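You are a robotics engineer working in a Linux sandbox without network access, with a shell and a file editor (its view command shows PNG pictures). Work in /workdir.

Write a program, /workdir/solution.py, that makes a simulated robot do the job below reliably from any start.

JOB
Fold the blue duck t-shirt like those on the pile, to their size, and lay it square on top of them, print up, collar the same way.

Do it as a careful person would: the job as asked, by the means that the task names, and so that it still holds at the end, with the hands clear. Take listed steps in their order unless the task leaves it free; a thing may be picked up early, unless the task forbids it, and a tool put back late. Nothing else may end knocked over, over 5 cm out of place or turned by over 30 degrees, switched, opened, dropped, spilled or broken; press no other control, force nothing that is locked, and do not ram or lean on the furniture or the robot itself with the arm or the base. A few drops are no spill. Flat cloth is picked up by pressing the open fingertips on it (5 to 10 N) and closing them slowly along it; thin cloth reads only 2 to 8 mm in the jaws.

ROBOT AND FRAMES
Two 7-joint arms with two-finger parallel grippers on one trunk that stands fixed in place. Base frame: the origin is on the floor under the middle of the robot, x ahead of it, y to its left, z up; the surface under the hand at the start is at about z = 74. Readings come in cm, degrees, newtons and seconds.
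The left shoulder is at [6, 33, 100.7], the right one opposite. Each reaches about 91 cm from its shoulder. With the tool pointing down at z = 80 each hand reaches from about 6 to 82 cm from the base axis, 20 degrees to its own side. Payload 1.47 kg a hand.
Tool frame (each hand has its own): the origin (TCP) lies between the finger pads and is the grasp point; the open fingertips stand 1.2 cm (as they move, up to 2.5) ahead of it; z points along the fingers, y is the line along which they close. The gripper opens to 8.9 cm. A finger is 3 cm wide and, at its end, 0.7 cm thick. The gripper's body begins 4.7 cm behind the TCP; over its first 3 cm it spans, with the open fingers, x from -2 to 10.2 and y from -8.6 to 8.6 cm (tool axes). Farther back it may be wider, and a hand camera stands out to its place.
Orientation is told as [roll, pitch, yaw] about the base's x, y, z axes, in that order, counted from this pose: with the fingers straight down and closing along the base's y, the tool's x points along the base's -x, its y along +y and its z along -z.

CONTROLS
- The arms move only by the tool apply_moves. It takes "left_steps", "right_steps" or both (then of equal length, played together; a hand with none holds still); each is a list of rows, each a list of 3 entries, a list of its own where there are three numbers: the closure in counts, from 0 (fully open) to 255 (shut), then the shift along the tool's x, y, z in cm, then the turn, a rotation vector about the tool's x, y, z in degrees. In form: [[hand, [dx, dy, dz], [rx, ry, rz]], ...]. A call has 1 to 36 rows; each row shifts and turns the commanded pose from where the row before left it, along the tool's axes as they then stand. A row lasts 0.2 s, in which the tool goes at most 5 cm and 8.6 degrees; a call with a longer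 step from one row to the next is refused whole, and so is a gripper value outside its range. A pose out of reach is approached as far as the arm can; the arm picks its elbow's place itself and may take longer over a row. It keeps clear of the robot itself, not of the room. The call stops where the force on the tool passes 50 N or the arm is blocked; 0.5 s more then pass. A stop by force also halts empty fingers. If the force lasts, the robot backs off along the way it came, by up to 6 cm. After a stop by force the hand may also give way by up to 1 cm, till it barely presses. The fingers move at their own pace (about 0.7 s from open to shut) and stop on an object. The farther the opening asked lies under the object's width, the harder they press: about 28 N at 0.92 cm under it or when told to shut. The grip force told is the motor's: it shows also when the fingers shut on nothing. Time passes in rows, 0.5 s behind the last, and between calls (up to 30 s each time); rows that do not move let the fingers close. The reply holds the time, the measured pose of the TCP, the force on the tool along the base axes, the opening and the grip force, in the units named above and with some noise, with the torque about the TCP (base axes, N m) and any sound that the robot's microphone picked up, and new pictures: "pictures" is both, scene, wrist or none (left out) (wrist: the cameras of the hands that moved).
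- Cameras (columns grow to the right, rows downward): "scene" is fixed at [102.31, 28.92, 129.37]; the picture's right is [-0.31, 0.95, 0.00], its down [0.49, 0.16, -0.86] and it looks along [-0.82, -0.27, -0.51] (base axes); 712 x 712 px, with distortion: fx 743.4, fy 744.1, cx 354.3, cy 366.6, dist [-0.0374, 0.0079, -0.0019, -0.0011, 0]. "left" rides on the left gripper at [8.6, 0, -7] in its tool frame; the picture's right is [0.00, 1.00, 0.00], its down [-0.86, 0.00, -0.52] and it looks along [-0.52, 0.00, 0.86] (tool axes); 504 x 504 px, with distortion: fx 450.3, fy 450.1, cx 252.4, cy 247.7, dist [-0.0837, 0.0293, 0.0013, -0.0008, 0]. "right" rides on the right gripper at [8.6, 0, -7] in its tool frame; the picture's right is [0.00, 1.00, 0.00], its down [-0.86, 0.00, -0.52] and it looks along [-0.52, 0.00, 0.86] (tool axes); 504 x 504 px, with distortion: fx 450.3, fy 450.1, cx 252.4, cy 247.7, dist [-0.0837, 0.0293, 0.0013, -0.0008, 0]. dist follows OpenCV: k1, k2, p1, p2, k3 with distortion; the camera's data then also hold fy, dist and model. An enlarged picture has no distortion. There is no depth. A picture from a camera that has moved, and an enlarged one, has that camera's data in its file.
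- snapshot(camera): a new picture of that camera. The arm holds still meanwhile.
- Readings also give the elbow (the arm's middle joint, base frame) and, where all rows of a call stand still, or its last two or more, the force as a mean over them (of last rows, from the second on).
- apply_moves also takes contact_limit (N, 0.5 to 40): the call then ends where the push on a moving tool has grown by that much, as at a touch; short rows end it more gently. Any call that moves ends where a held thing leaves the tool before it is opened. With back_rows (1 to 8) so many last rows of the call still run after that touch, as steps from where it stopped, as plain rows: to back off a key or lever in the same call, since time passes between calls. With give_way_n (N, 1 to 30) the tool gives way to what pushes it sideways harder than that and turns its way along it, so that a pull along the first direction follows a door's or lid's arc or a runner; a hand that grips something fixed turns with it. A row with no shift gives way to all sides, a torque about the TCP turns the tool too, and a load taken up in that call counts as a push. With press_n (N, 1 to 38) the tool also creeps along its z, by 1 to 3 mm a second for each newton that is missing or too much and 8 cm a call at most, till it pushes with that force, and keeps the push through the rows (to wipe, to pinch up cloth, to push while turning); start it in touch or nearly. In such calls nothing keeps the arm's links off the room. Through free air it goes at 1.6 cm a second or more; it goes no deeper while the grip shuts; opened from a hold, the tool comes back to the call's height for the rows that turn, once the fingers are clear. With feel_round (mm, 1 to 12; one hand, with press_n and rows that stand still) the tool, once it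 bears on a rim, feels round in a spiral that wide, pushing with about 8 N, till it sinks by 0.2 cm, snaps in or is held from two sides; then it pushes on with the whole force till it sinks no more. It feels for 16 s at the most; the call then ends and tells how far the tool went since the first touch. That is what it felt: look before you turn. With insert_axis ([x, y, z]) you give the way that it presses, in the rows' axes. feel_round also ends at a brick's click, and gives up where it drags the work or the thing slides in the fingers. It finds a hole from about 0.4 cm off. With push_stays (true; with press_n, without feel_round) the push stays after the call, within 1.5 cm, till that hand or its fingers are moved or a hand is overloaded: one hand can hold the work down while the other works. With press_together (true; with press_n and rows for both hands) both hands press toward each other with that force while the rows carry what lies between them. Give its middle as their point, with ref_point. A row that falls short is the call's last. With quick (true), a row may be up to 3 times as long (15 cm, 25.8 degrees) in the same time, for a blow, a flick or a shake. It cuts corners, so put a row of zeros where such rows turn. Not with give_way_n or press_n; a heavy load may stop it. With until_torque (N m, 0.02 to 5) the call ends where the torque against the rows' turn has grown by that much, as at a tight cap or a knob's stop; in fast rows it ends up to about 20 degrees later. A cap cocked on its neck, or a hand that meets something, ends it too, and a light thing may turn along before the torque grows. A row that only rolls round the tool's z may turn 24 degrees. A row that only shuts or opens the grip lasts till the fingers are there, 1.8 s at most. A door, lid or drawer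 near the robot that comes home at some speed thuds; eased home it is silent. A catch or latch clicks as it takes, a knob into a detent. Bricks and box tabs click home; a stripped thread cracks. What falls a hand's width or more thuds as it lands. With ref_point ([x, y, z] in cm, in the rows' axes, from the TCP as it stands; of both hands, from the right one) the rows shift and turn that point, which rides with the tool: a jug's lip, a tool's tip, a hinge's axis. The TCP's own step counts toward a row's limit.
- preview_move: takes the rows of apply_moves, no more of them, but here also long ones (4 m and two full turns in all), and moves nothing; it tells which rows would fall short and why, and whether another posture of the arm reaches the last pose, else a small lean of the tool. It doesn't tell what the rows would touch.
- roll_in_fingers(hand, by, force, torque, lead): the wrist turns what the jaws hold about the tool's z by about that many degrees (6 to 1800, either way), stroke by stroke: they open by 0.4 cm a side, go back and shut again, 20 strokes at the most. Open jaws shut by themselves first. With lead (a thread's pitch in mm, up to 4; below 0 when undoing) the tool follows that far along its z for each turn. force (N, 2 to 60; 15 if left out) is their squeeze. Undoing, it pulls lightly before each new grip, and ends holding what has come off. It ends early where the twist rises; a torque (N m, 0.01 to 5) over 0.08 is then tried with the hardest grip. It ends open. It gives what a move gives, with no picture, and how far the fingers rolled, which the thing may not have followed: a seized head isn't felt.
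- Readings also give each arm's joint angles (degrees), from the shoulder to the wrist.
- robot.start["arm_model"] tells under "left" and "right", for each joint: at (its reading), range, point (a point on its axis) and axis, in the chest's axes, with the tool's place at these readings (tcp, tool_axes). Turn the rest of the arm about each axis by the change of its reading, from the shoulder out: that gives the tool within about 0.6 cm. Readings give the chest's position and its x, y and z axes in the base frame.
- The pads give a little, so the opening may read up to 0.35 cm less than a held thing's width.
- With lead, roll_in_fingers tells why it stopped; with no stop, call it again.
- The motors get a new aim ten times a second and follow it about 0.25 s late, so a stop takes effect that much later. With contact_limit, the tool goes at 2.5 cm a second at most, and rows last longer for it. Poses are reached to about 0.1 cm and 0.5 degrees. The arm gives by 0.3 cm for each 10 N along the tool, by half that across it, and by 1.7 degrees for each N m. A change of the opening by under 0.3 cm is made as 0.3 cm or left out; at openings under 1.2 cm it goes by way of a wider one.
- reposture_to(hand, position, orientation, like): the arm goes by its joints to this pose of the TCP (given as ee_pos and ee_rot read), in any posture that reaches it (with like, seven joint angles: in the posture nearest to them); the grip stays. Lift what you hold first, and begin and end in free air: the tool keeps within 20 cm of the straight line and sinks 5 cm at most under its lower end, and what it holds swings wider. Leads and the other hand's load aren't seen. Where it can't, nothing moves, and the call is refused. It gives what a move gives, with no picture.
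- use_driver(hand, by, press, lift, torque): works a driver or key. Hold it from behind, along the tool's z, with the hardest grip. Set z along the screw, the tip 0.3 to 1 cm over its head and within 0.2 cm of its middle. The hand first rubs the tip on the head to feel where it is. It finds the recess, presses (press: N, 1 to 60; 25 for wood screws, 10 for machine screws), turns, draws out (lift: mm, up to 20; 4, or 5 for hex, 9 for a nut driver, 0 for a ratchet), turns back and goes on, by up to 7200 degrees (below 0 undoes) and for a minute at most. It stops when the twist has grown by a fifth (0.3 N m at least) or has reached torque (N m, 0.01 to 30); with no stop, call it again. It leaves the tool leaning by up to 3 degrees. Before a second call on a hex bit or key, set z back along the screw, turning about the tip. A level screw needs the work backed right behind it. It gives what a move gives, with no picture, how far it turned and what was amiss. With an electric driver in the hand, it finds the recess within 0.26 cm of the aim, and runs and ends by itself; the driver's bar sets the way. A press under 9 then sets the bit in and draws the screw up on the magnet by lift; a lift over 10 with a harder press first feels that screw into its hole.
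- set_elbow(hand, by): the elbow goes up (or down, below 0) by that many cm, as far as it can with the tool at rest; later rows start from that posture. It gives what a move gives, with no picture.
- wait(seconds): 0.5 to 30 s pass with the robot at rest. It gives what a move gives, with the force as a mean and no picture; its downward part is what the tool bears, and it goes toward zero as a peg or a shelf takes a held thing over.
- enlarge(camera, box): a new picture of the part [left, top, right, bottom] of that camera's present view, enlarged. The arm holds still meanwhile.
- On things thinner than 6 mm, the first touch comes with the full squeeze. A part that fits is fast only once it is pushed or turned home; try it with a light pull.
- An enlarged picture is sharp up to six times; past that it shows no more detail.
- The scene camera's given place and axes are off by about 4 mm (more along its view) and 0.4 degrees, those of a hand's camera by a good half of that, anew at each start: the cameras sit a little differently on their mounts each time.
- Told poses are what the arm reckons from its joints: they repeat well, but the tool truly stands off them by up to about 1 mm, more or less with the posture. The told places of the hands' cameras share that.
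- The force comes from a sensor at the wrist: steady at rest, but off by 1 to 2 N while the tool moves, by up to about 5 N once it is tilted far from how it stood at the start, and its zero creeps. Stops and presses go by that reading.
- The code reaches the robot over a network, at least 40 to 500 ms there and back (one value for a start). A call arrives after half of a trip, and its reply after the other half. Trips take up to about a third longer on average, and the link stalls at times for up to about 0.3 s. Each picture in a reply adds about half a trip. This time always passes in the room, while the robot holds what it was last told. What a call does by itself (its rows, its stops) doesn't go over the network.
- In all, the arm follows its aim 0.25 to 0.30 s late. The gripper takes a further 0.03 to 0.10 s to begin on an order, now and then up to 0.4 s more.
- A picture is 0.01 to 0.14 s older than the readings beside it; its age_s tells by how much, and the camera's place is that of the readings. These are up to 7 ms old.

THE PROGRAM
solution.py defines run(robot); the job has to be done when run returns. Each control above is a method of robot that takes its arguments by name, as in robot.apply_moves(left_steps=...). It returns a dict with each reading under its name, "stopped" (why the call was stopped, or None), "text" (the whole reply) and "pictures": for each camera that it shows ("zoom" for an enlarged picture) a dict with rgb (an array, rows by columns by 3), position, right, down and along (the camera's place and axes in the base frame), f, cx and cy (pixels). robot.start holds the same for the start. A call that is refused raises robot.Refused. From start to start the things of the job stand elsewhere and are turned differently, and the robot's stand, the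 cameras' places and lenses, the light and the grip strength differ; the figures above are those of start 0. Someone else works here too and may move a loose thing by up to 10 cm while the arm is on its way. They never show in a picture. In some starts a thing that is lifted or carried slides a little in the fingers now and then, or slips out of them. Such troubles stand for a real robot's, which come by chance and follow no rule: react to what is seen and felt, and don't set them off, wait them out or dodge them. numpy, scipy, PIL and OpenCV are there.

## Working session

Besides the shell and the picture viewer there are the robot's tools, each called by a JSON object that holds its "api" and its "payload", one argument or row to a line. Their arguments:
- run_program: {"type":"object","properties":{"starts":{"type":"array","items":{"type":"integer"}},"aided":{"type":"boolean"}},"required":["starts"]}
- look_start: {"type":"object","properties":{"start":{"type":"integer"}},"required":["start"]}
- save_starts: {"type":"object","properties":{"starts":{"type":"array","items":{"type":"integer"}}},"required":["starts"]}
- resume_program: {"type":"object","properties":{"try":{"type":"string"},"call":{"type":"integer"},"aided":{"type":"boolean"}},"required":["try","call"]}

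Start 0 reads:
time: 0.0
left_ee_pos: [48.59, 32.84, 103.7]
left_ee_rot: [0.0, -0.1, -0.1]
left_wrist_force: [0.0, 0.0, 0.0]
left_wrist_torque: [0.0, 0.0, 0.0]
left_opening: 8.87
left_grasp_force: 0.0
left_joint angles: [72.8, -25.3, -60.8, 115.6, -22.5, 78.2, -160.8]
left_elbow: [7.4, 44.09, 128.3]
right_ee_pos: [46.58, -16.89, 100.74]
right_ee_rot: [0.0, -0.1, -0.1]
right_wrist_force: [0.0, 0.0, 0.0]
right_wrist_torque: [0.0, 0.0, 0.0]
right_opening: 8.87
right_grasp_force: 0.0
right_joint angles: [102.6, -27.9, -68.8, 117.4, -26.9, 75.2, -136.2]
right_elbow: [13.39, -43.71, 127.49]
chest position: [0.01, 0.01, 100.7]
chest axes: [[1.0, -0.0002, 0.0], [0.0002, 1.0, 0.0], [0.0, 0.0, 1.0]]
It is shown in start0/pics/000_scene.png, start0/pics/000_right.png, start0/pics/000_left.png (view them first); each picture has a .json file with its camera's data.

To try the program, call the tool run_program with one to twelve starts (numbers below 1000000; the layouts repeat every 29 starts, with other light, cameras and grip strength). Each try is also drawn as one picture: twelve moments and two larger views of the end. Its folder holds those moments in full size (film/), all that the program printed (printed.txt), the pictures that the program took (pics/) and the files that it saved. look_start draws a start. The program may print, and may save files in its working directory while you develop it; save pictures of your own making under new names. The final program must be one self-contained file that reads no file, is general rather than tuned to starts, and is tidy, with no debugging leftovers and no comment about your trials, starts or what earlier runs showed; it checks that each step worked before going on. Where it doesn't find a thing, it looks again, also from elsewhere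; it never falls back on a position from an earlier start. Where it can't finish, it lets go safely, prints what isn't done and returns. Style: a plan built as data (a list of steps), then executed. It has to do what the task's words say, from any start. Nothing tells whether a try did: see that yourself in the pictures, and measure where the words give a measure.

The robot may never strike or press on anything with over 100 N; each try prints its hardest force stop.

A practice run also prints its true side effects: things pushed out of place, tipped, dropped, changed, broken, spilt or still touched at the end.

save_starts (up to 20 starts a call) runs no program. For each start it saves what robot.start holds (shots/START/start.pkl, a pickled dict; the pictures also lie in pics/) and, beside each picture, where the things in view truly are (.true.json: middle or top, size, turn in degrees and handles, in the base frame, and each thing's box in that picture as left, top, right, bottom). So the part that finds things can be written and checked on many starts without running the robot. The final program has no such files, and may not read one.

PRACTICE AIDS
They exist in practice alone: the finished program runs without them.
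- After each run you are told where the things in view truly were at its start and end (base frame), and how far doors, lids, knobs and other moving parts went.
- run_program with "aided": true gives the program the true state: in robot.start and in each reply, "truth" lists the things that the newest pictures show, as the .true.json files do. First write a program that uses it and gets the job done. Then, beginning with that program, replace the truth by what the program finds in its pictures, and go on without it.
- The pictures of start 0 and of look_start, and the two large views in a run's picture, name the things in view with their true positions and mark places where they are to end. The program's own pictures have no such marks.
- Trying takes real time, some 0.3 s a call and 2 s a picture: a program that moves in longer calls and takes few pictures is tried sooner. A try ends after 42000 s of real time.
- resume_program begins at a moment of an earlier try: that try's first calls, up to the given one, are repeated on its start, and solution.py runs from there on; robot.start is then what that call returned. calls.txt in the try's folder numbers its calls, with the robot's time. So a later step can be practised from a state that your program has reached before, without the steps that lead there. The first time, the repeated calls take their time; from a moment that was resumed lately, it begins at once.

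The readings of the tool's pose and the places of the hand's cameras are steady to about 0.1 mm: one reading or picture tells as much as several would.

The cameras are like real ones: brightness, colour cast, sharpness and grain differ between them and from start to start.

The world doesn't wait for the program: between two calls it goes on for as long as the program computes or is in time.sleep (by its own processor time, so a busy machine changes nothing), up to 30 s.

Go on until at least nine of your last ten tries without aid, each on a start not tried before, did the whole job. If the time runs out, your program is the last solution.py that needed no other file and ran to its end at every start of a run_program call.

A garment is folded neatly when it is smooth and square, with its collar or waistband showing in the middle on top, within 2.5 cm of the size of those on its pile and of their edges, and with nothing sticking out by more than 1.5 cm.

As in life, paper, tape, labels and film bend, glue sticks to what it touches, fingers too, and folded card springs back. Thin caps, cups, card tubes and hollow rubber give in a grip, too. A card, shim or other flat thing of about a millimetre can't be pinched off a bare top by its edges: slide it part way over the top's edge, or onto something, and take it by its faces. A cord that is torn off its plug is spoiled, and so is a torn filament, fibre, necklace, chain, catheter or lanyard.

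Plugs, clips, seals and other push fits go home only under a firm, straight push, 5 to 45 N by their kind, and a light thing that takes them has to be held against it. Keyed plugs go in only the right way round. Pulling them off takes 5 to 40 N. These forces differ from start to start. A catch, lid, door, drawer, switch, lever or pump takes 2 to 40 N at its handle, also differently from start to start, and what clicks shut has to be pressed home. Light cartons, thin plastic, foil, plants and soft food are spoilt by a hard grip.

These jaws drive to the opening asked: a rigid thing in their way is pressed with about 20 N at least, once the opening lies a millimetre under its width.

```bash
cd /workdir; ls -laR . | head -50; cat start0/pics/*.json; nproc; free -g; python3 -c "import numpy, scipy, cv2, PIL; print(numpy.__version__, scipy.__version__, cv2.__version__, PIL.__version__)"; pip list 2>/dev/null
```

```text
.:
total 16
drwxr-xr-x  4 agent agent 4096 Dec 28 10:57 .
drwxr-xr-x 22 root  root  4096 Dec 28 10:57 ..
drwxr-xr-x  2 agent agent 4096 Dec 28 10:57 pics
drwxr-xr-x  3 agent agent 4096 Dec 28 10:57 start0

./pics:
total 8
drwxr-xr-x 2 agent agent 4096 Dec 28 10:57 .
drwxr-xr-x 4 agent agent 4096 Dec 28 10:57 ..

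./start0:
total 12
drwxr-xr-x 3 agent agent 4096 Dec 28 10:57 .
drwxr-xr-x 4 agent agent 4096 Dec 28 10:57 ..
drwxr-xr-x 2 agent agent 4096 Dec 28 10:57 pics

./start0/pics:
total 1268
drwxr-xr-x 2 agent agent   4096 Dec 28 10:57 .
drwxr-xr-x 3 agent agent   4096 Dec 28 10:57 ..
-rw-r--r-- 1 agent agent    273 Jan  1  1970 000_left.json
-rw-r--r-- 1 agent agent 309360 Jan  1  1970 000_left.png
-rw-r--r-- 1 agent agent    275 Jan  1  1970 000_right.json
-rw-r--r-- 1 agent agent 250276 Jan  1  1970 000_right.png
-rw-r--r-- 1 agent agent    273 Jan  1  1970 000_scene.json
-rw-r--r-- 1 agent agent 712520 Jan  1  1970 000_scene.png
{"position": [40.03, 32.89, 110.71], "right": [0.0022, 1.0, -0.0001], "down": [0.8555, -0.0019, 0.5178], "along": [0.5178, -0.0012, -0.8555], "f": 450.3, "cx": 252.4, "cy": 247.7, "fy": 450.1, "dist": [-0.0837, 0.0293, 0.0013, -0.0008, 0], "model": "radial", "age_s": 0.04}{"position": [37.99, -16.78, 107.78], "right": [0.0014, 1.0, -0.0006], "down": [0.8559, -0.0009, 0.5171], "along": [0.5171, -0.0012, -0.8559], "f": 450.3, "cx": 252.4, "cy": 247.7, "fy": 450.1, "dist": [-0.0837, 0.0293, 0.0013, -0.0008, 0], "model": "radial", "age_s": 0.045}{"position": [102.31, 28.92, 129.37], "right": [-0.3092, 0.951, 0.0], "down": [0.4853, 0.1578, -0.86], "along": [-0.8178, -0.2659, -0.5103], "f": 743.4, "cx": 354.3, "cy": 366.6, "fy": 744.1, "dist": [-0.0374, 0.0079, -0.0019, -0.0011, 0], "model": "radial", "age_s": 0.08}2
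               total        used        free      shared  buff/cache   available
Mem:               3           0           3           0           0           3
Swap:              0           0           0
2.3.5 1.16.1 4.12.0 12.3.0
```

View /workdir/start0/pics/000_scene.png

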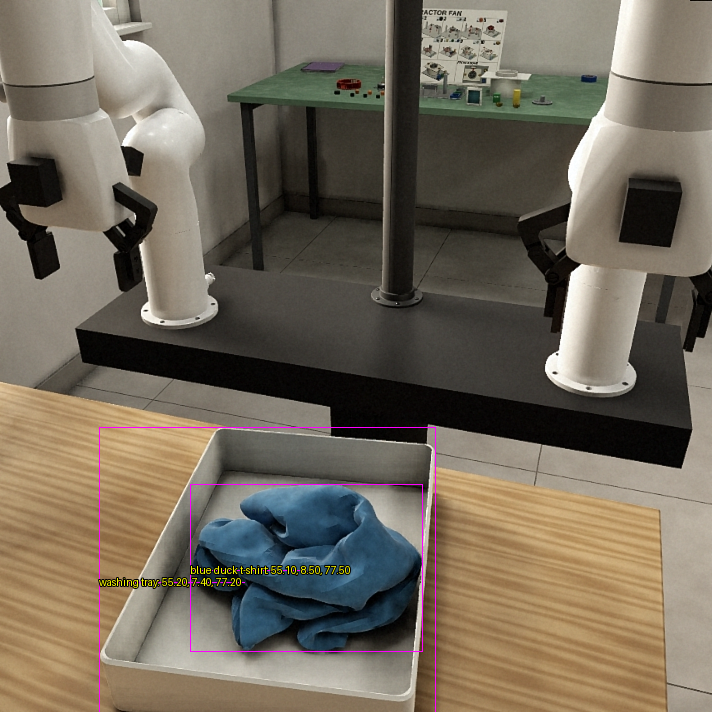

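View /workdir/start0/pics/000_left.png

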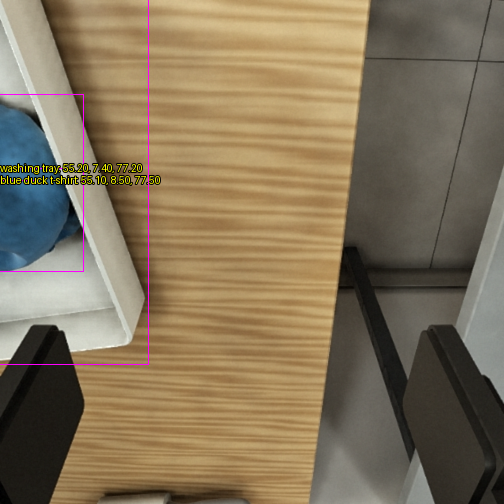

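View /workdir/start0/pics/000_right.png

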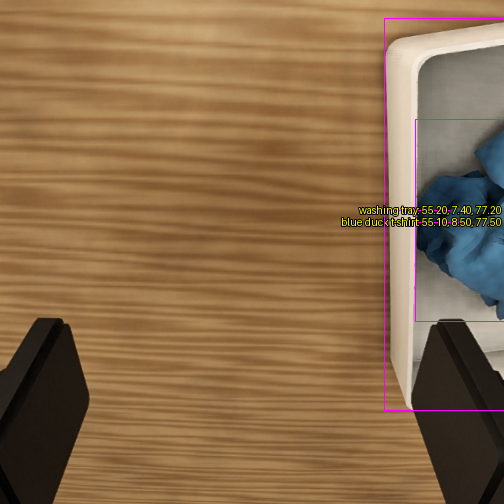

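{"api": "save_starts", "payload": {
  "starts": [0,1,2,3,4,5,6,7,8,9,10,11,12,13,14,15,16,17,18,19]
}}

```text
shots/0: start.pkl, pics/000_scene.true.json, pics/000_right.true.json, pics/000_left.true.json
shots/1: start.pkl, pics/000_scene.true.json, pics/000_right.true.json, pics/000_left.true.json
shots/2: start.pkl, pics/000_scene.true.json, pics/000_right.true.json, pics/000_left.true.json
shots/3: start.pkl, pics/000_scene.true.json, pics/000_right.true.json, pics/000_left.true.json
shots/4: start.pkl, pics/000_scene.true.json, pics/000_right.true.json, pics/000_left.true.json
shots/5: start.pkl, pics/000_scene.true.json, pics/000_right.true.json, pics/000_left.true.json
shots/6: start.pkl, pics/000_scene.true.json, pics/000_right.true.json, pics/000_left.true.json
shots/7: start.pkl, pics/000_scene.true.json, pics/000_right.true.json, pics/000_left.true.json
shots/8: start.pkl, pics/000_scene.true.json, pics/000_right.true.json, pics/000_left.true.json
shots/9: start.pkl, pics/000_scene.true.json, pics/000_right.true.json, pics/000_left.true.json
shots/10: start.pkl, pics/000_scene.true.json, pics/000_right.true.json, pics/000_left.true.json
shots/11: start.pkl, pics/000_scene.true.json, pics/000_right.true.json, pics/000_left.true.json
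shots/12: start.pkl, pics/000_scene.true.json, pics/000_right.true.json, pics/000_left.true.json
shots/13: start.pkl, pics/000_scene.true.json, pics/000_right.true.json, pics/000_left.true.json
shots/14: start.pkl, pics/000_scene.true.json, pics/000_right.true.json, pics/000_left.true.json
shots/15: start.pkl, pics/000_scene.true.json, pics/000_right.true.json, pics/000_left.true.json
shots/16: start.pkl, pics/000_scene.true.json, pics/000_right.true.json, pics/000_left.true.json
shots/17: start.pkl, pics/000_scene.true.json, pics/000_right.true.json, pics/000_left.true.json
shots/18: start.pkl, pics/000_scene.true.json, pics/000_right.true.json, pics/000_left.true.json
shots/19: start.pkl, pics/000_scene.true.json, pics/000_right.true.json, pics/000_left.true.json
```

{"api": "look_start", "payload": {
  "start": 1
}}

```text
time: 0.0
left_ee_pos: [43.87, 14.89, 104.91]
left_ee_rot: [0.1, -0.3, -0.4]
left_wrist_force: [0.0, 0.0, 0.0]
left_wrist_torque: [0.0, 0.0, 0.0]
left_opening: 8.88
left_grasp_force: 0.0
left_joint angles: [40.2, -12.1, -13.1, 116.0, -3.0, 75.6, -152.2]
left_elbow: [5.9, 34.7, 130.42]
right_ee_pos: [42.29, -18.89, 102.15]
right_ee_rot: [0.0, 0.0, -0.1]
right_wrist_force: [0.0, 0.0, 0.0]
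right_wrist_torque: [0.0, 0.0, 0.0]
right_opening: 8.88
right_grasp_force: 0.1
right_joint angles: [81.1, -28.7, -49.4, 124.5, -22.1, 76.2, -139.0]
right_elbow: [8.19, -44.58, 128.02]
chest position: [0.02, 0.01, 100.7]
chest axes: [[1.0, -0.0002, 0.0], [0.0002, 1.0, 0.0], [0.0, 0.0, 1.0]]
pictures: runs/002_start1/pics/000_scene.png, runs/002_start1/pics/000_right.png, runs/002_start1/pics/000_left.png
```

{"api": "save_starts", "payload": {
  "starts": [20,21,22,23,24,25,26,27,28]
}}

```text
shots/20: start.pkl, pics/000_scene.true.json, pics/000_right.true.json, pics/000_left.true.json
shots/21: start.pkl, pics/000_scene.true.json, pics/000_right.true.json, pics/000_left.true.json
shots/22: start.pkl, pics/000_scene.true.json, pics/000_right.true.json, pics/000_left.true.json
shots/23: start.pkl, pics/000_scene.true.json, pics/000_right.true.json, pics/000_left.true.json
shots/24: start.pkl, pics/000_scene.true.json, pics/000_right.true.json, pics/000_left.true.json
shots/25: start.pkl, pics/000_scene.true.json, pics/000_right.true.json, pics/000_left.true.json
shots/26: start.pkl, pics/000_scene.true.json, pics/000_right.true.json, pics/000_left.true.json
shots/27: start.pkl, pics/000_scene.true.json, pics/000_right.true.json, pics/000_left.true.json
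shots/28: start.pkl, pics/000_scene.true.json, pics/000_right.true.json, pics/000_left.true.json
```

```bash
cd /workdir; ls shots/0 shots/0/pics; for i in 0 1 2 3; do echo == $i; cat shots/$i/pics/*.true.json; echo; done; python3 -c "
import pickle
d=pickle.load(open('shots/0/start.pkl','rb'))
for k,v in d.items():
    if k!='pictures': print(k,repr(v))
for k,v in d['pictures'].items():
    print(k,{a:(b if a!='rgb' else b.shape) for a,b in v.items()})
"
```

```text
shots/0:
pics
start.pkl

shots/0/pics:
000_left.json
000_left.png
000_left.true.json
000_right.json
000_right.png
000_right.true.json
000_scene.json
000_scene.png
000_scene.true.json
== 0
{"time_s": 0.0, "things": [{"name": "blue duck t-shirt", "centre": [55.1, 8.5, 77.5], "corners": [[65.3, 6.5, 76.1], [54.1, 19.4, 79.5], [45.8, 4.3, 75.7], [54.6, -3.2, 74.7]], "top_z": 84.1, "own_corners": [[58.9, 6.3, 74.6], [53.0, 6.4, 74.5], [47.1, 3.9, 74.5], [59.2, 12.9, 74.5]], "lies_open": 0.2, "neck": [49.2, 9.0, 76.6], "box": [-11, 94, 83, 271]}, {"name": "washing tray", "centre": [55.2, 7.4, 77.2], "size": [25.0, 32.0, 6.5], "yaw": -80.0, "tilt": 0, "foot_top_z": [74.0, 80.5], "box": [-11, -14, 148, 364]}]}{"time_s": 0.0, "things": [{"name": "blue duck t-shirt", "centre": [55.1, 8.5, 77.5], "corners": [[65.3, 6.5, 76.1], [54.1, 19.4, 79.5], [45.8, 4.3, 75.7], [54.6, -3.2, 74.7]], "top_z": 84.1, "own_corners": [[58.9, 6.3, 74.6], [53.0, 6.4, 74.5], [47.1, 3.9, 74.5], [59.2, 12.9, 74.5]], "lies_open": 0.2, "neck": [49.2, 9.0, 76.6], "box": [415, 119, 515, 321]}, {"name": "washing tray", "centre": [55.2, 7.4, 77.2], "size": [25.0, 32.0, 6.5], "yaw": -80.0, "tilt": 0, "foot_top_z": [74.0, 80.5], "box": [384, 18, 514, 410]}]}{"time_s": 0.0, "things": [{"name": "blue duck t-shirt", "centre": [55.1, 8.5, 77.5], "corners":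 [[65.3, 6.5, 76.1], [54.1, 19.4, 79.5], [45.8, 4.3, 75.7], [54.6, -3.2, 74.7]], "top_z": 84.1, "own_corners": [[58.9, 6.3, 74.6], [53.0, 6.4, 74.5], [47.1, 3.9, 74.5], [59.2, 12.9, 74.5]], "lies_open": 0.2, "neck": [49.2, 9.0, 76.6], "box": [190, 484, 422, 651]}, {"name": "washing tray", "centre": [55.2, 7.4, 77.2], "size": [25.0, 32.0, 6.5], "yaw": -80.0, "tilt": 0, "foot_top_z": [74.0, 80.5], "box": [99, 427, 435, 733]}]}
== 1
{"time_s": 0.0, "things": [{"name": "blue duck t-shirt", "centre": [56.1, -3.5, 77.5], "corners": [[66.5, -4.2, 76.1], [53.8, 7.3, 79.5], [47.4, -8.8, 75.7], [57.0, -15.2, 74.7]], "top_z": 84.1, "own_corners": [[60.1, -5.2, 74.6], [54.3, -5.8, 74.5], [48.8, -9.0, 74.5], [59.7, 1.4, 74.5]], "lies_open": 0.2, "neck": [50.2, -3.7, 76.6], "box": [-11, 149, 169, 330]}, {"name": "washing tray", "centre": [56.3, -4.6, 77.2], "size": [25.0, 32.0, 6.5], "yaw": -73.0, "tilt": 0, "foot_top_z": [74.0, 80.5], "box": [-10, 25, 225, 398]}]}{"time_s": 0.0, "things": [{"name": "blue duck t-shirt", "centre": [56.1, -3.5, 77.5], "corners": [[66.5, -4.2, 76.1], [53.8, 7.3, 79.5], [47.4, -8.8, 75.7], [57.0, -15.2, 74.7]], "top_z": 84.1, "own_corners": [[60.1, -5.2, 74.6], [54.3, -5.8, 74.5], [48.8, -9.0, 74.5], [59.7, 1.4, 74.5]], "lies_open": 0.2, "neck": [50.2, -3.7, 76.6], "box": [292, 174, 515, 358]}, {"name": "washing tray", "centre": [56.3, -4.6, 77.2], "size": [25.0, 32.0, 6.5], "yaw": -73.0, "tilt": 0, "foot_top_z": [74.0, 80.5], "box": [224, 52, 513, 447]}]}{"time_s": 0.0, "things": [{"name": "blue duck t-shirt", "centre": [56.1, -3.5, 77.5], "corners": [[66.5, -4.2, 76.1], [53.8, 7.3, 79.5], [47.4, -8.8, 75.7], [57.0, -15.2, 74.7]], "top_z": 84.1, "own_corners": [[60.1, -5.2, 74.6], [54.3, -5.8, 74.5], [48.8, -9.0, 74.5], [59.7, 1.4, 74.5]], "lies_open": 0.2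, "neck": [50.2, -3.7, 76.6], "box": [248, 524, 521, 735]}, {"name": "washing tray", "centre": [56.3, -4.6, 77.2], "size": [25.0, 32.0, 6.5], "yaw": -73.0, "tilt": 0, "foot_top_z": [74.0, 80.5], "box": [143, 405, 646, 734]}]}
== 2
{"time_s": 0.0, "things": [{"name": "blue duck t-shirt", "centre": [66.5, -5.9, 77.5], "corners": [[74.5, -12.4, 76.1], [70.9, 4.3, 79.5], [56.3, -5.1, 75.7], [60.5, -15.9, 74.7]], "top_z": 84.1, "own_corners": [[68.8, -9.5, 74.6], [63.7, -6.6, 74.5], [57.3, -6.1, 74.5], [72.3, -3.9, 74.5]], "lies_open": 0.2, "neck": [61.6, -2.6, 76.6], "box": [4, 262, 182, 409]}]}{"time_s": 0.0, "things": [{"name": "blue duck t-shirt", "centre": [66.5, -5.9, 77.5], "corners": [[74.5, -12.4, 76.1], [70.9, 4.3, 79.5], [56.3, -5.1, 75.7], [60.5, -15.9, 74.7]], "top_z": 84.1, "own_corners": [[68.8, -9.5, 74.6], [63.7, -6.6, 74.5], [57.3, -6.1, 74.5], [72.3, -3.9, 74.5]], "lies_open": 0.2, "neck": [61.6, -2.6, 76.6], "box": [227, 266, 406, 416]}]}{"time_s": 0.0, "things": [{"name": "blue duck t-shirt", "centre": [66.5, -5.9, 77.5], "corners": [[74.5, -12.4, 76.1], [70.9, 4.3, 79.5], [56.3, -5.1, 75.7], [60.5, -15.9, 74.7]], "top_z": 84.1, "own_corners": [[68.8, -9.5, 74.6], [63.7, -6.6, 74.5], [57.3, -6.1, 74.5], [72.3, -3.9, 74.5]], "lies_open": 0.2, "neck": [61.6, -2.6, 76.6], "box": [333, 541, 602, 734]}]}
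== 3
{"time_s": 0.0, "things": [{"name": "blue duck t-shirt", "centre": [50.7, -21.6, 77.5], "corners": [[61.1, -21.1, 76.1], [47.2, -11.1, 79.5], [42.6, -27.8, 75.7], [53.0, -33.0, 74.7]], "top_z": 84.1, "own_corners": [[54.9, -22.8, 74.6], [49.1, -24.1, 74.5], [44.0, -27.9, 74.5], [53.7, -16.3, 74.5]], "lies_open": 0.2, "neck": [44.9, -22.4, 76.6], "box": [-11, 48, 140, 251]}, {"name": "washing tray", "centre": [51.0, -22.6, 77.2], "size": [25.0, 32.0, 6.5], "yaw": -67.0, "tilt": 0, "foot_top_z": [74.0, 80.5], "box": [-11, -15, 213, 349]}]}{"time_s": 0.0, "things": [{"name": "blue duck t-shirt", "centre": [50.7, -21.6, 77.5], "corners": [[61.1, -21.1, 76.1], [47.2, -11.1, 79.5], [42.6, -27.8, 75.7], [53.0, -33.0, 74.7]], "top_z": 84.1, "own_corners": [[54.9, -22.8, 74.6], [49.1, -24.1, 74.5], [44.0, -27.9, 74.5], [53.7, -16.3, 74.5]], "lies_open": 0.2, "neck": [44.9, -22.4, 76.6], "box": [288, 136, 515, 313]}, {"name": "washing tray", "centre": [51.0, -22.6, 77.2], "size": [25.0, 32.0, 6.5], "yaw": -67.0, "tilt": 0, "foot_top_z": [74.0, 80.5], "box": [211, 5, 514, 401]}]}{"time_s": 0.0, "things": [{"name": "blue duck t-shirt", "centre": [50.7, -21.6, 77.5], "corners": [[61.1, -21.1, 76.1], [47.2, -11.1, 79.5], [42.6, -27.8, 75.7], [53.0, -33.0, 74.7]], "top_z": 84.1, "own_corners": [[54.9, -22.8, 74.6], [49.1, -24.1, 74.5], [44.0, -27.9, 74.5], [53.7, -16.3, 74.5]], "lies_open": 0.2, "neck": [44.9, -22.4, 76.6], "box": [208, 508, 448, 715]}, {"name": "washing tray", "centre": [51.0, -22.6, 77.2], "size": [25.0, 32.0, 6.5], "yaw": -67.0, "tilt": 0, "foot_top_z": [74.0, 80.5], "box": [127, 399, 543, 734]}]}
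stopped None
text 'time: 0.0\nleft_ee_pos: [48.59, 32.84, 103.7]\nleft_ee_rot: [0.0, -0.1, -0.1]\nleft_wrist_force: [0.0, 0.0, 0.0]\nleft_wrist_torque: [0.0, 0.0, 0.0]\nleft_opening: 8.87\nleft_grasp_force: 0.0\nleft_joint angles: [72.8, -25.3, -60.8, 115.6, -22.5, 78.2, -160.8]\nleft_elbow: [7.4, 44.09, 128.3]\nright_ee_pos: [46.58, -16.89, 100.74]\nright_ee_rot: [0.0, -0.1, -0.1]\nright_wrist_force: [0.0, 0.0, 0.0]\nright_wrist_torque: [0.0, 0.0, 0.0]\nright_opening: 8.87\nright_grasp_force: 0.0\nright_joint angles: [102.6, -27.9, -68.8, 117.4, -26.9, 75.2, -136.2]\nright_elbow: [13.39, -43.71, 127.49]\nchest position: [0.01, 0.01, 100.7]\nchest axes: [[1.0, -0.0002, 0.0], [0.0002, 1.0, 0.0], [0.0, 0.0, 1.0]]'
time 0.0
left_ee_pos [48.59, 32.84, 103.7]
left_ee_rot [0.0, -0.1, -0.1]
left_wrist_force [0.0, 0.0, 0.0]
left_wrist_torque [0.0, 0.0, 0.0]
left_opening 8.87
left_grasp_force 0.0
left_joint angles [72.8, -25.3, -60.8, 115.6, -22.5, 78.2, -160.8]
left_elbow [7.4, 44.09, 128.3]
right_ee_pos [46.58, -16.89, 100.74]
right_ee_rot [0.0, -0.1, -0.1]
right_wrist_force [0.0, 0.0, 0.0]
right_wrist_torque [0.0, 0.0, 0.0]
right_opening 8.87
right_grasp_force 0.0
right_joint angles [102.6, -27.9, -68.8, 117.4, -26.9, 75.2, -136.2]
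right_elbow [13.39, -43.71, 127.49]
chest position [0.01, 0.01, 100.7]
chest axes [[1.0, -0.0002, 0.0], [0.0002, 1.0, 0.0], [0.0, 0.0, 1.0]]
arm_model {'left': {'at': [72.8, -25.3, -60.82, 115.59, -22.46, 78.23, -160.84], 'range': [[-175.0, 175.0], [-116.0, 118.0], [-175.0, 175.0], [-3.0, 181.0], [-175.0, 175.0], [-95.0, 178.0], [-175.0, 175.0]], 'point': [[6.0, 33.0, 0.0], [6.0, 33.0, 0.0], [2.3, 44.96, 26.49], [7.36, 44.11, 27.58], [41.36, 35.34, 27.66], [41.36, 35.34, 27.66], [48.56, 32.84, 17.97]], 'axis': [[0.0, 0.0, -1.0], [0.9553, 0.2958, 0.0], [0.1264, -0.4082, -0.9041], [0.2323, 0.8982, -0.3731], [-0.9244, 0.3232, 0.2026], [0.3303, 0.9439, 0.001], [-0.0018, -0.0005, 1.0]], 'slides': [False, False, False, False, False, False, False], 'tcp': [48.58, 32.85, 2.99], 'tool_axes': [[-1.0, 0.0022, -0.0018], [0.0022, 1.0, 0.0005], [0.0018, 0.0005, -1.0]]}, 'right': {'at': [102.61, -27.94, -68.8, 117.36, -26.9, 75.15, -136.25], 'range': [[-175.0, 175.0], [-116.0, 118.0], [-175.0, 175.0], [-3.0, 181.0], [-175.0, 175.0], [-95.0, 178.0], [-175.0, 175.0]], 'point': [[6.0, -33.0, 0.0], [6.0, -33.0, 0.0], [9.0, -46.4, 25.88], [13.41, -43.69, 26.77], [41.05, -22.14, 24.71], [41.05, -22.14, 24.71], [46.56, -16.88, 15.01]], 'axis': [[0.0, 0.0, 1.0], [-0.9759, -0.2183, 0.0], [0.1023, -0.4573, 0.8834], [-0.5327, 0.7248, 0.4369], [0.6992, 0.6678, -0.2555], [-0.6908, 0.723, -0.0006], [0.001, 0.0001, -1.0]], 'slides': [False, False, False, False, False, False, False], 'tcp': [46.57, -16.88, 0.03], 'tool_axes': [[-1.0, 0.001, -0.001], [0.001, 1.0, 0.0001], [0.001, 0.0001, -1.0]]}}
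scene {'position': array([102.31,  28.92, 129.37]), 'right': array([-0.3092,  0.951 ,  0.    ]), 'down': array([ 0.4853,  0.1578, -0.86  ]), 'along': array([-0.8178, -0.2659, -0.5103]), 'f': 743.4, 'cx': 354.3, 'cy': 366.6, 'fy': 744.1, 'dist': array([-0.0374,  0.0079, -0.0019, -0.0011,  0.    ]), 'model': 'radial', 'age_s': 0.08, 'rgb': (712, 712, 3)}
right {'position': array([ 37.99, -16.78, 107.78]), 'right': array([ 1.4e-03,  1.0e+00, -6.0e-04]), 'down': array([ 0.8559, -0.0009,  0.5171]), 'along': array([ 0.5171, -0.0012, -0.8559]), 'f': 450.3, 'cx': 252.4, 'cy': 247.7, 'fy': 450.1, 'dist': array([-0.0837,  0.0293,  0.0013, -0.0008,  0.    ]), 'model': 'radial', 'age_s': 0.045, 'rgb': (504, 504, 3)}
left {'position': array([ 40.03,  32.89, 110.71]), 'right': array([ 2.2e-03,  1.0e+00, -1.0e-04]), 'down': array([ 0.8555, -0.0019,  0.5178]), 'along': array([ 0.5178, -0.0012, -0.8555]), 'f': 450.3, 'cx': 252.4, 'cy': 247.7, 'fy': 450.1, 'dist': array([-0.0837,  0.0293,  0.0013, -0.0008,  0.    ]), 'model': 'radial', 'age_s': 0.04, 'rgb': (504, 504, 3)}
```

```bash
cd /workdir; mkdir -p tools tmp; cat > tools/sheet.py <<'EOF'
import sys, cv2, numpy as np
def sheet(paths, out, cols, w, labels=None):
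    ims=[]
    for i,p in enumerate(paths):
        im=cv2.imread(p) if isinstance(p,str) else p
        s=w/max(im.shape[:2])
        im=cv2.resize(im,None,fx=s,fy=s,interpolation=cv2.INTER_AREA)
        t=np.zeros((w,w,3),np.uint8); t[:im.shape[0],:im.shape[1]]=im[:w,:w]
        lab=labels[i] if labels else (p.split('/')[-1] if isinstance(p,str) else str(i))
        cv2.putText(t,lab,(4,16),0,0.5,(0,0,0),3); cv2.putText(t,lab,(4,16),0,0.5,(0,255,255),1)
        ims.append(t)
    while len(ims)%cols: ims.append(np.zeros_like(ims[0]))
    cv2.imwrite(out,np.vstack([np.hstack(ims[i:i+cols]) for i in range(0,len(ims),cols)]))
if __name__=='__main__':
    sheet(sys.argv[4:],sys.argv[1],int(sys.argv[2]),int(sys.argv[3]))
EOF
python3 - <<'EOF'
import sys; sys.path.insert(0,'tools')
from sheet import sheet
sheet([f'shots/{i}/pics/000_scene.png' for i in range(15)],'tmp/s1.png',5,380,[str(i) for i in range(15)])
sheet([f'shots/{i}/pics/000_scene.png' for i in range(15,29)],'tmp/s2.png',5,380,[str(i) for i in range(15,29)])
import json,glob,pickle,numpy as np
for i in range(29):
    th={}
    for f in glob.glob(f'shots/{i}/pics/*.true.json'):
        for t in json.load(open(f))['things']: th[t['name']]=t
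    d=pickle.load(open(f'shots/{i}/start.pkl','rb'))
    print(i,d['left_ee_pos'],d['right_ee_pos'],'cam',d['pictures']['scene']['position'],d['pictures']['scene']['along'],d['pictures']['scene']['f'])
    for n,t in th.items():
        t=dict(t); t.pop('box'); t.pop('name')
        if n=='blue duck t-shirt': t.pop('corners'); t.pop('own_corners')
        print('    ',n,t)
EOF
```

```text
0 [48.59, 32.84, 103.7] [46.58, -16.89, 100.74] cam [102.31  28.92 129.37] [-0.8178 -0.2659 -0.5103] 743.4
     blue duck t-shirt {'centre': [55.1, 8.5, 77.5], 'top_z': 84.1, 'lies_open': 0.2, 'neck': [49.2, 9.0, 76.6]}
     washing tray {'centre': [55.2, 7.4, 77.2], 'size': [25.0, 32.0, 6.5], 'yaw': -80.0, 'tilt': 0, 'foot_top_z': [74.0, 80.5]}
1 [43.87, 14.89, 104.91] [42.29, -18.89, 102.15] cam [ 84.7  -14.67 145.71] [-0.6159  0.1809 -0.7668] 926.7
     blue duck t-shirt {'centre': [56.1, -3.5, 77.5], 'top_z': 84.1, 'lies_open': 0.2, 'neck': [50.2, -3.7, 76.6]}
     washing tray {'centre': [56.3, -4.6, 77.2], 'size': [25.0, 32.0, 6.5], 'yaw': -73.0, 'tilt': 0, 'foot_top_z': [74.0, 80.5]}
2 [36.85, 13.21, 111.32] [36.79, -13.37, 109.65] cam [ 93.06 -44.24 131.32] [-0.6266  0.5731 -0.5282] 834.7
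     blue duck t-shirt {'centre': [66.5, -5.9, 77.5], 'top_z': 84.1, 'lies_open': 0.2, 'neck': [61.6, -2.6, 76.6]}
3 [46.25, -1.22, 107.01] [38.68, -36.79, 106.89] cam [ 78.03 -22.25 149.93] [-0.582   0.0596 -0.811 ] 833.7
     blue duck t-shirt {'centre': [50.7, -21.6, 77.5], 'top_z': 84.1, 'lies_open': 0.2, 'neck': [44.9, -22.4, 76.6]}
     washing tray {'centre': [51.0, -22.6, 77.2], 'size': [25.0, 32.0, 6.5], 'yaw': -67.0, 'tilt': 0, 'foot_top_z': [74.0, 80.5]}
4 [38.56, 6.82, 110.85] [38.23, -26.04, 111.44] cam [ 83.19 -48.72 130.55] [-0.6555  0.5368 -0.5312] 921.6
     blue duck t-shirt {'centre': [54.8, -9.0, 77.5], 'top_z': 84.1, 'lies_open': 0.2, 'neck': [49.5, -6.5, 76.6]}
     washing tray {'centre': [54.5, -10.0, 77.2], 'size': [25.0, 32.0, 6.5], 'yaw': -100.0, 'tilt': 0, 'foot_top_z': [74.0, 80.5]}
5 [49.23, 5.29, 110.58] [45.07, -39.27, 104.82] cam [  4.56 -55.88 137.4 ] [ 0.6638  0.5464 -0.5107] 926.7
     blue duck t-shirt {'centre': [57.2, -12.1, 77.5], 'top_z': 84.1, 'lies_open': 0.2, 'neck': [51.4, -11.0, 76.6]}
     washing tray {'centre': [57.1, -13.2, 77.2], 'size': [25.0, 32.0, 6.5], 'yaw': -86.0, 'tilt': 0, 'foot_top_z': [74.0, 80.5]}
6 [37.75, 10.42, 107.7] [39.78, -23.74, 105.92] cam [ 82.55 -31.34 147.11] [-0.5597  0.2977 -0.7733] 879.2
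     blue duck t-shirt {'centre': [58.8, -15.1, 77.5], 'top_z': 84.1, 'lies_open': 0.2, 'neck': [52.9, -15.6, 76.6]}
     washing tray {'centre': [59.0, -16.2, 77.2], 'size': [25.0, 32.0, 6.5], 'yaw': -70.0, 'tilt': 0, 'foot_top_z': [74.0, 80.5]}
7 [42.54, 32.29, 106.79] [38.65, -6.63, 109.63] cam [ 73.86  19.   151.86] [-0.5767 -0.0958 -0.8113] 791.5
     blue duck t-shirt {'centre': [47.8, 7.8, 77.5], 'top_z': 84.1, 'lies_open': 0.2, 'neck': [42.0, 8.8, 76.6]}
     washing tray {'centre': [47.8, 6.8, 77.2], 'size': [25.0, 32.0, 6.5], 'yaw': -85.0, 'tilt': 0, 'foot_top_z': [74.0, 80.5]}
8 [35.32, 16.93, 110.65] [42.12, -19.21, 107.15] cam [ 95.27  -8.97 140.26] [-0.7572  0.093  -0.6465] 926.7
     blue duck t-shirt {'centre': [52.3, 2.4, 77.5], 'top_z': 84.1, 'lies_open': 0.2, 'neck': [46.6, 4.3, 76.6]}
     washing tray {'centre': [52.1, 1.4, 77.2], 'size': [25.0, 32.0, 6.5], 'yaw': -93.0, 'tilt': 0, 'foot_top_z': [74.0, 80.5]}
9 [40.04, 23.25, 108.53] [43.93, -14.6, 101.42] cam [ 93.62  38.75 128.82] [-0.7249 -0.4447 -0.5261] 926.7
     blue duck t-shirt {'centre': [59.4, 4.2, 77.5], 'top_z': 84.1, 'lies_open': 0.2, 'neck': [53.6, 3.3, 76.6]}
     washing tray {'centre': [59.7, 3.2, 77.2], 'size': [25.0, 32.0, 6.5], 'yaw': -66.0, 'tilt': 0, 'foot_top_z': [74.0, 80.5]}
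10 [46.16, 3.9, 98.49] [38.83, -25.02, 109.6] cam [ 82.38  -7.75 143.8 ] [-0.6783 -0.0519 -0.7329] 918.2
     blue duck t-shirt {'centre': [49.8, -13.9, 77.5], 'top_z': 84.1, 'lies_open': 0.2, 'neck': [44.4, -11.5, 76.6]}
     washing tray {'centre': [49.5, -14.9, 77.2], 'size': [25.0, 32.0, 6.5], 'yaw': -99.0, 'tilt': 0, 'foot_top_z': [74.0, 80.5]}
11 [36.35, 14.59, 110.79] [40.85, -21.7, 102.63] cam [ 89.12 -24.39 145.98] [-0.6496  0.2568 -0.7156] 899.8
     blue duck t-shirt {'centre': [60.3, -0.1, 77.5], 'top_z': 84.1, 'lies_open': 0.2, 'neck': [55.3, 3.1, 76.6]}
     washing tray {'centre': [59.8, -1.1, 77.2], 'size': [25.0, 32.0, 6.5], 'yaw': -108.0, 'tilt': 0, 'foot_top_z': [74.0, 80.5]}
12 [36.74, 13.5, 108.37] [39.93, -23.4, 107.52] cam [ 84.52  22.62 130.33] [-0.7285 -0.4003 -0.5559] 911.9
     blue duck t-shirt {'centre': [46.1, -2.9, 77.5], 'top_z': 84.1, 'lies_open': 0.2, 'neck': [41.0, 0.0, 76.6]}
     washing tray {'centre': [45.7, -3.9, 77.2], 'size': [25.0, 32.0, 6.5], 'yaw': -104.0, 'tilt': 0, 'foot_top_z': [74.0, 80.5]}
13 [41.95, 19.52, 106.59] [54.73, -30.46, 102.27] cam [100.98  13.18 148.44] [-0.6524 -0.217  -0.7262] 743.7
     blue duck t-shirt {'centre': [61.3, -0.9, 77.5], 'top_z': 84.1, 'lies_open': 0.2, 'neck': [55.6, 0.7, 76.6]}
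     washing tray {'centre': [61.1, -1.9, 77.2], 'size': [25.0, 32.0, 6.5], 'yaw': -91.0, 'tilt': 0, 'foot_top_z': [74.0, 80.5]}
14 [38.69, 25.36, 110.76] [44.95, -10.86, 100.59] cam [ 92.95  15.64 138.68] [-0.7462 -0.1088 -0.6568] 892.4
     blue duck t-shirt {'centre': [55.0, 7.1, 77.5], 'top_z': 84.1, 'lies_open': 0.2, 'neck': [49.1, 7.3, 76.6]}
     washing tray {'centre': [55.2, 6.1, 77.2], 'size': [25.0, 32.0, 6.5], 'yaw': -77.0, 'tilt': 0, 'foot_top_z': [74.0, 80.5]}
15 [41.03, 21.44, 105.24] [44.54, -12.55, 101.34] cam [104.35   6.56 132.43] [-0.8109 -0.0272 -0.5845] 926.7
     blue duck t-shirt {'centre': [61.3, -1.2, 77.5], 'top_z': 84.1, 'lies_open': 0.2, 'neck': [55.5, -0.3, 76.6]}
     washing tray {'centre': [61.3, -2.2, 77.2], 'size': [25.0, 32.0, 6.5], 'yaw': -84.0, 'tilt': 0, 'foot_top_z': [74.0, 80.5]}
16 [37.64, 10.7, 108.27] [37.94, -26.42, 106.85] cam [ -7.16 -39.09 145.17] [ 0.6149  0.4598 -0.6406] 926.7
     blue duck t-shirt {'centre': [42.4, -11.3, 77.5], 'top_z': 84.1, 'lies_open': 0.2, 'neck': [36.5, -11.6, 76.6]}
     washing tray {'centre': [42.6, -12.3, 77.2], 'size': [25.0, 32.0, 6.5], 'yaw': -71.0, 'tilt': 0, 'foot_top_z': [74.0, 80.5]}
17 [39.84, 23.58, 106.2] [37.7, -10.68, 106.38] cam [ 70.35 -19.28 147.2 ] [-0.5172  0.39   -0.7619] 926.7
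     blue duck t-shirt {'centre': [48.9, 12.8, 77.5], 'top_z': 84.1, 'lies_open': 0.2, 'neck': [43.0, 12.2, 76.6]}
     washing tray {'centre': [49.1, 11.7, 77.2], 'size': [25.0, 32.0, 6.5], 'yaw': -70.0, 'tilt': 0, 'foot_top_z': [74.0, 80.5]}
18 [35.48, 16.43, 111.14] [44.56, -12.53, 105.85] cam [ 88.75  72.54 160.7 ] [-0.4237 -0.6328 -0.6481] 926.7
     blue duck t-shirt {'centre': [57.2, 12.4, 77.5], 'top_z': 84.1, 'lies_open': 0.2, 'neck': [51.7, 14.4, 76.6]}
     washing tray {'centre': [57.0, 11.3, 77.2], 'size': [25.0, 32.0, 6.5], 'yaw': -95.0, 'tilt': 0, 'foot_top_z': [74.0, 80.5]}
19 [37.24, 12.09, 110.19] [47.77, -32.17, 104.05] cam [ 81.7  -38.59 149.12] [-0.5736  0.3789 -0.7263] 926.7
     blue duck t-shirt {'centre': [55.8, -9.5, 77.5], 'top_z': 84.1, 'lies_open': 0.2, 'neck': [50.9, -6.2, 76.6]}
     washing tray {'centre': [55.3, -10.5, 77.2], 'size': [25.0, 32.0, 6.5], 'yaw': -109.0, 'tilt': 0, 'foot_top_z': [74.0, 80.5]}
20 [44.27, 45.97, 109.48] [46.27, -0.84, 102.66] cam [ 83.41  60.42 135.54] [-0.6448 -0.5473 -0.5336] 893.2
     blue duck t-shirt {'centre': [44.3, 17.8, 77.5], 'top_z': 84.1, 'lies_open': 0.2, 'neck': [38.5, 18.4, 76.6]}
     washing tray {'centre': [44.4, 16.7, 77.2], 'size': [25.0, 32.0, 6.5], 'yaw': -81.0, 'tilt': 0, 'foot_top_z': [74.0, 80.5]}
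21 [41.44, 20.52, 108.71] [43.4, -15.78, 101.15] cam [ 83.35 -30.91 137.78] [-0.6202  0.4972 -0.6068] 926.7
     blue duck t-shirt {'centre': [52.8, 11.9, 77.5], 'top_z': 84.1, 'lies_open': 0.2, 'neck': [46.9, 12.6, 76.6]}
     washing tray {'centre': [52.8, 10.8, 77.2], 'size': [25.0, 32.0, 6.5], 'yaw': -82.0, 'tilt': 0, 'foot_top_z': [74.0, 80.5]}
22 [43.18, 16.63, 106.83] [43.37, -16.16, 105.27] cam [ 66.55 -21.34 149.51] [-0.4475  0.3838 -0.8077] 926.7
     blue duck t-shirt {'centre': [41.4, -2.0, 77.5], 'top_z': 84.1, 'lies_open': 0.2, 'neck': [35.7, -0.3, 76.6]}
     washing tray {'centre': [41.2, -3.1, 77.2], 'size': [25.0, 32.0, 6.5], 'yaw': -92.0, 'tilt': 0, 'foot_top_z': [74.0, 80.5]}
23 [37.84, 10.18, 109.55] [37.9, -26.52, 109.84] cam [ 76.86  32.17 144.96] [-0.478  -0.568  -0.6699] 926.7
     blue duck t-shirt {'centre': [57.8, -7.6, 77.5], 'top_z': 84.1, 'lies_open': 0.2, 'neck': [52.3, -5.5, 76.6]}
     washing tray {'centre': [57.5, -8.7, 77.2], 'size': [25.0, 32.0, 6.5], 'yaw': -96.0, 'tilt': 0, 'foot_top_z': [74.0, 80.5]}
24 [36.8, 13.47, 108.16] [36.67, -13.73, 111.4] cam [ 84.19  -9.1  140.38] [-0.7129  0.1243 -0.6902] 902.7
     blue duck t-shirt {'centre': [48.5, -5.5, 77.5], 'top_z': 84.1, 'lies_open': 0.2, 'neck': [43.7, -2.0, 76.6]}
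     washing tray {'centre': [48.0, -6.5, 77.2], 'size': [25.0, 32.0, 6.5], 'yaw': -111.0, 'tilt': 0, 'foot_top_z': [74.0, 80.5]}
25 [43.85, 14.87, 104.65] [43.5, -15.86, 105.95] cam [ 75.43 -13.83 146.59] [-0.5887  0.2263 -0.776 ] 926.7
     blue duck t-shirt {'centre': [47.2, -6.1, 77.5], 'top_z': 84.1, 'lies_open': 0.2, 'neck': [42.2, -2.9, 76.6]}
     washing tray {'centre': [46.7, -7.1, 77.2], 'size': [25.0, 32.0, 6.5], 'yaw': -108.0, 'tilt': 0, 'foot_top_z': [74.0, 80.5]}
26 [42.12, 19.16, 105.02] [37.97, -9.71, 111.28] cam [ 69.79  16.46 149.81] [-0.5026 -0.2755 -0.8194] 926.7
     blue duck t-shirt {'centre': [45.0, 9.4, 77.5], 'top_z': 84.1, 'lies_open': 0.2, 'neck': [39.1, 8.8, 76.6]}
     washing tray {'centre': [45.3, 8.3, 77.2], 'size': [25.0, 32.0, 6.5], 'yaw': -69.0, 'tilt': 0, 'foot_top_z': [74.0, 80.5]}
27 [37.53, 11.12, 107.28] [36.5, -28.48, 109.22] cam [ 71.49 -13.85 150.38] [-0.6219  0.0799 -0.779 ] 751.7
     blue duck t-shirt {'centre': [39.1, -4.1, 77.5], 'top_z': 84.1, 'lies_open': 0.2, 'neck': [33.6, -1.9, 76.6]}
     washing tray {'centre': [38.8, -5.1, 77.2], 'size': [25.0, 32.0, 6.5], 'yaw': -97.0, 'tilt': 0, 'foot_top_z': [74.0, 80.5]}
28 [37.78, 37.42, 111.55] [46.21, 2.52, 101.64] cam [ 81.27  53.34 133.64] [-0.6535 -0.5033 -0.5653] 926.7
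     blue duck t-shirt {'centre': [47.5, 18.7, 77.5], 'top_z': 84.1, 'lies_open': 0.2, 'neck': [41.6, 18.4, 76.6]}
     washing tray {'centre': [47.7, 17.6, 77.2], 'size': [25.0, 32.0, 6.5], 'yaw': -72.0, 'tilt': 0, 'foot_top_z': [74.0, 80.5]}
```

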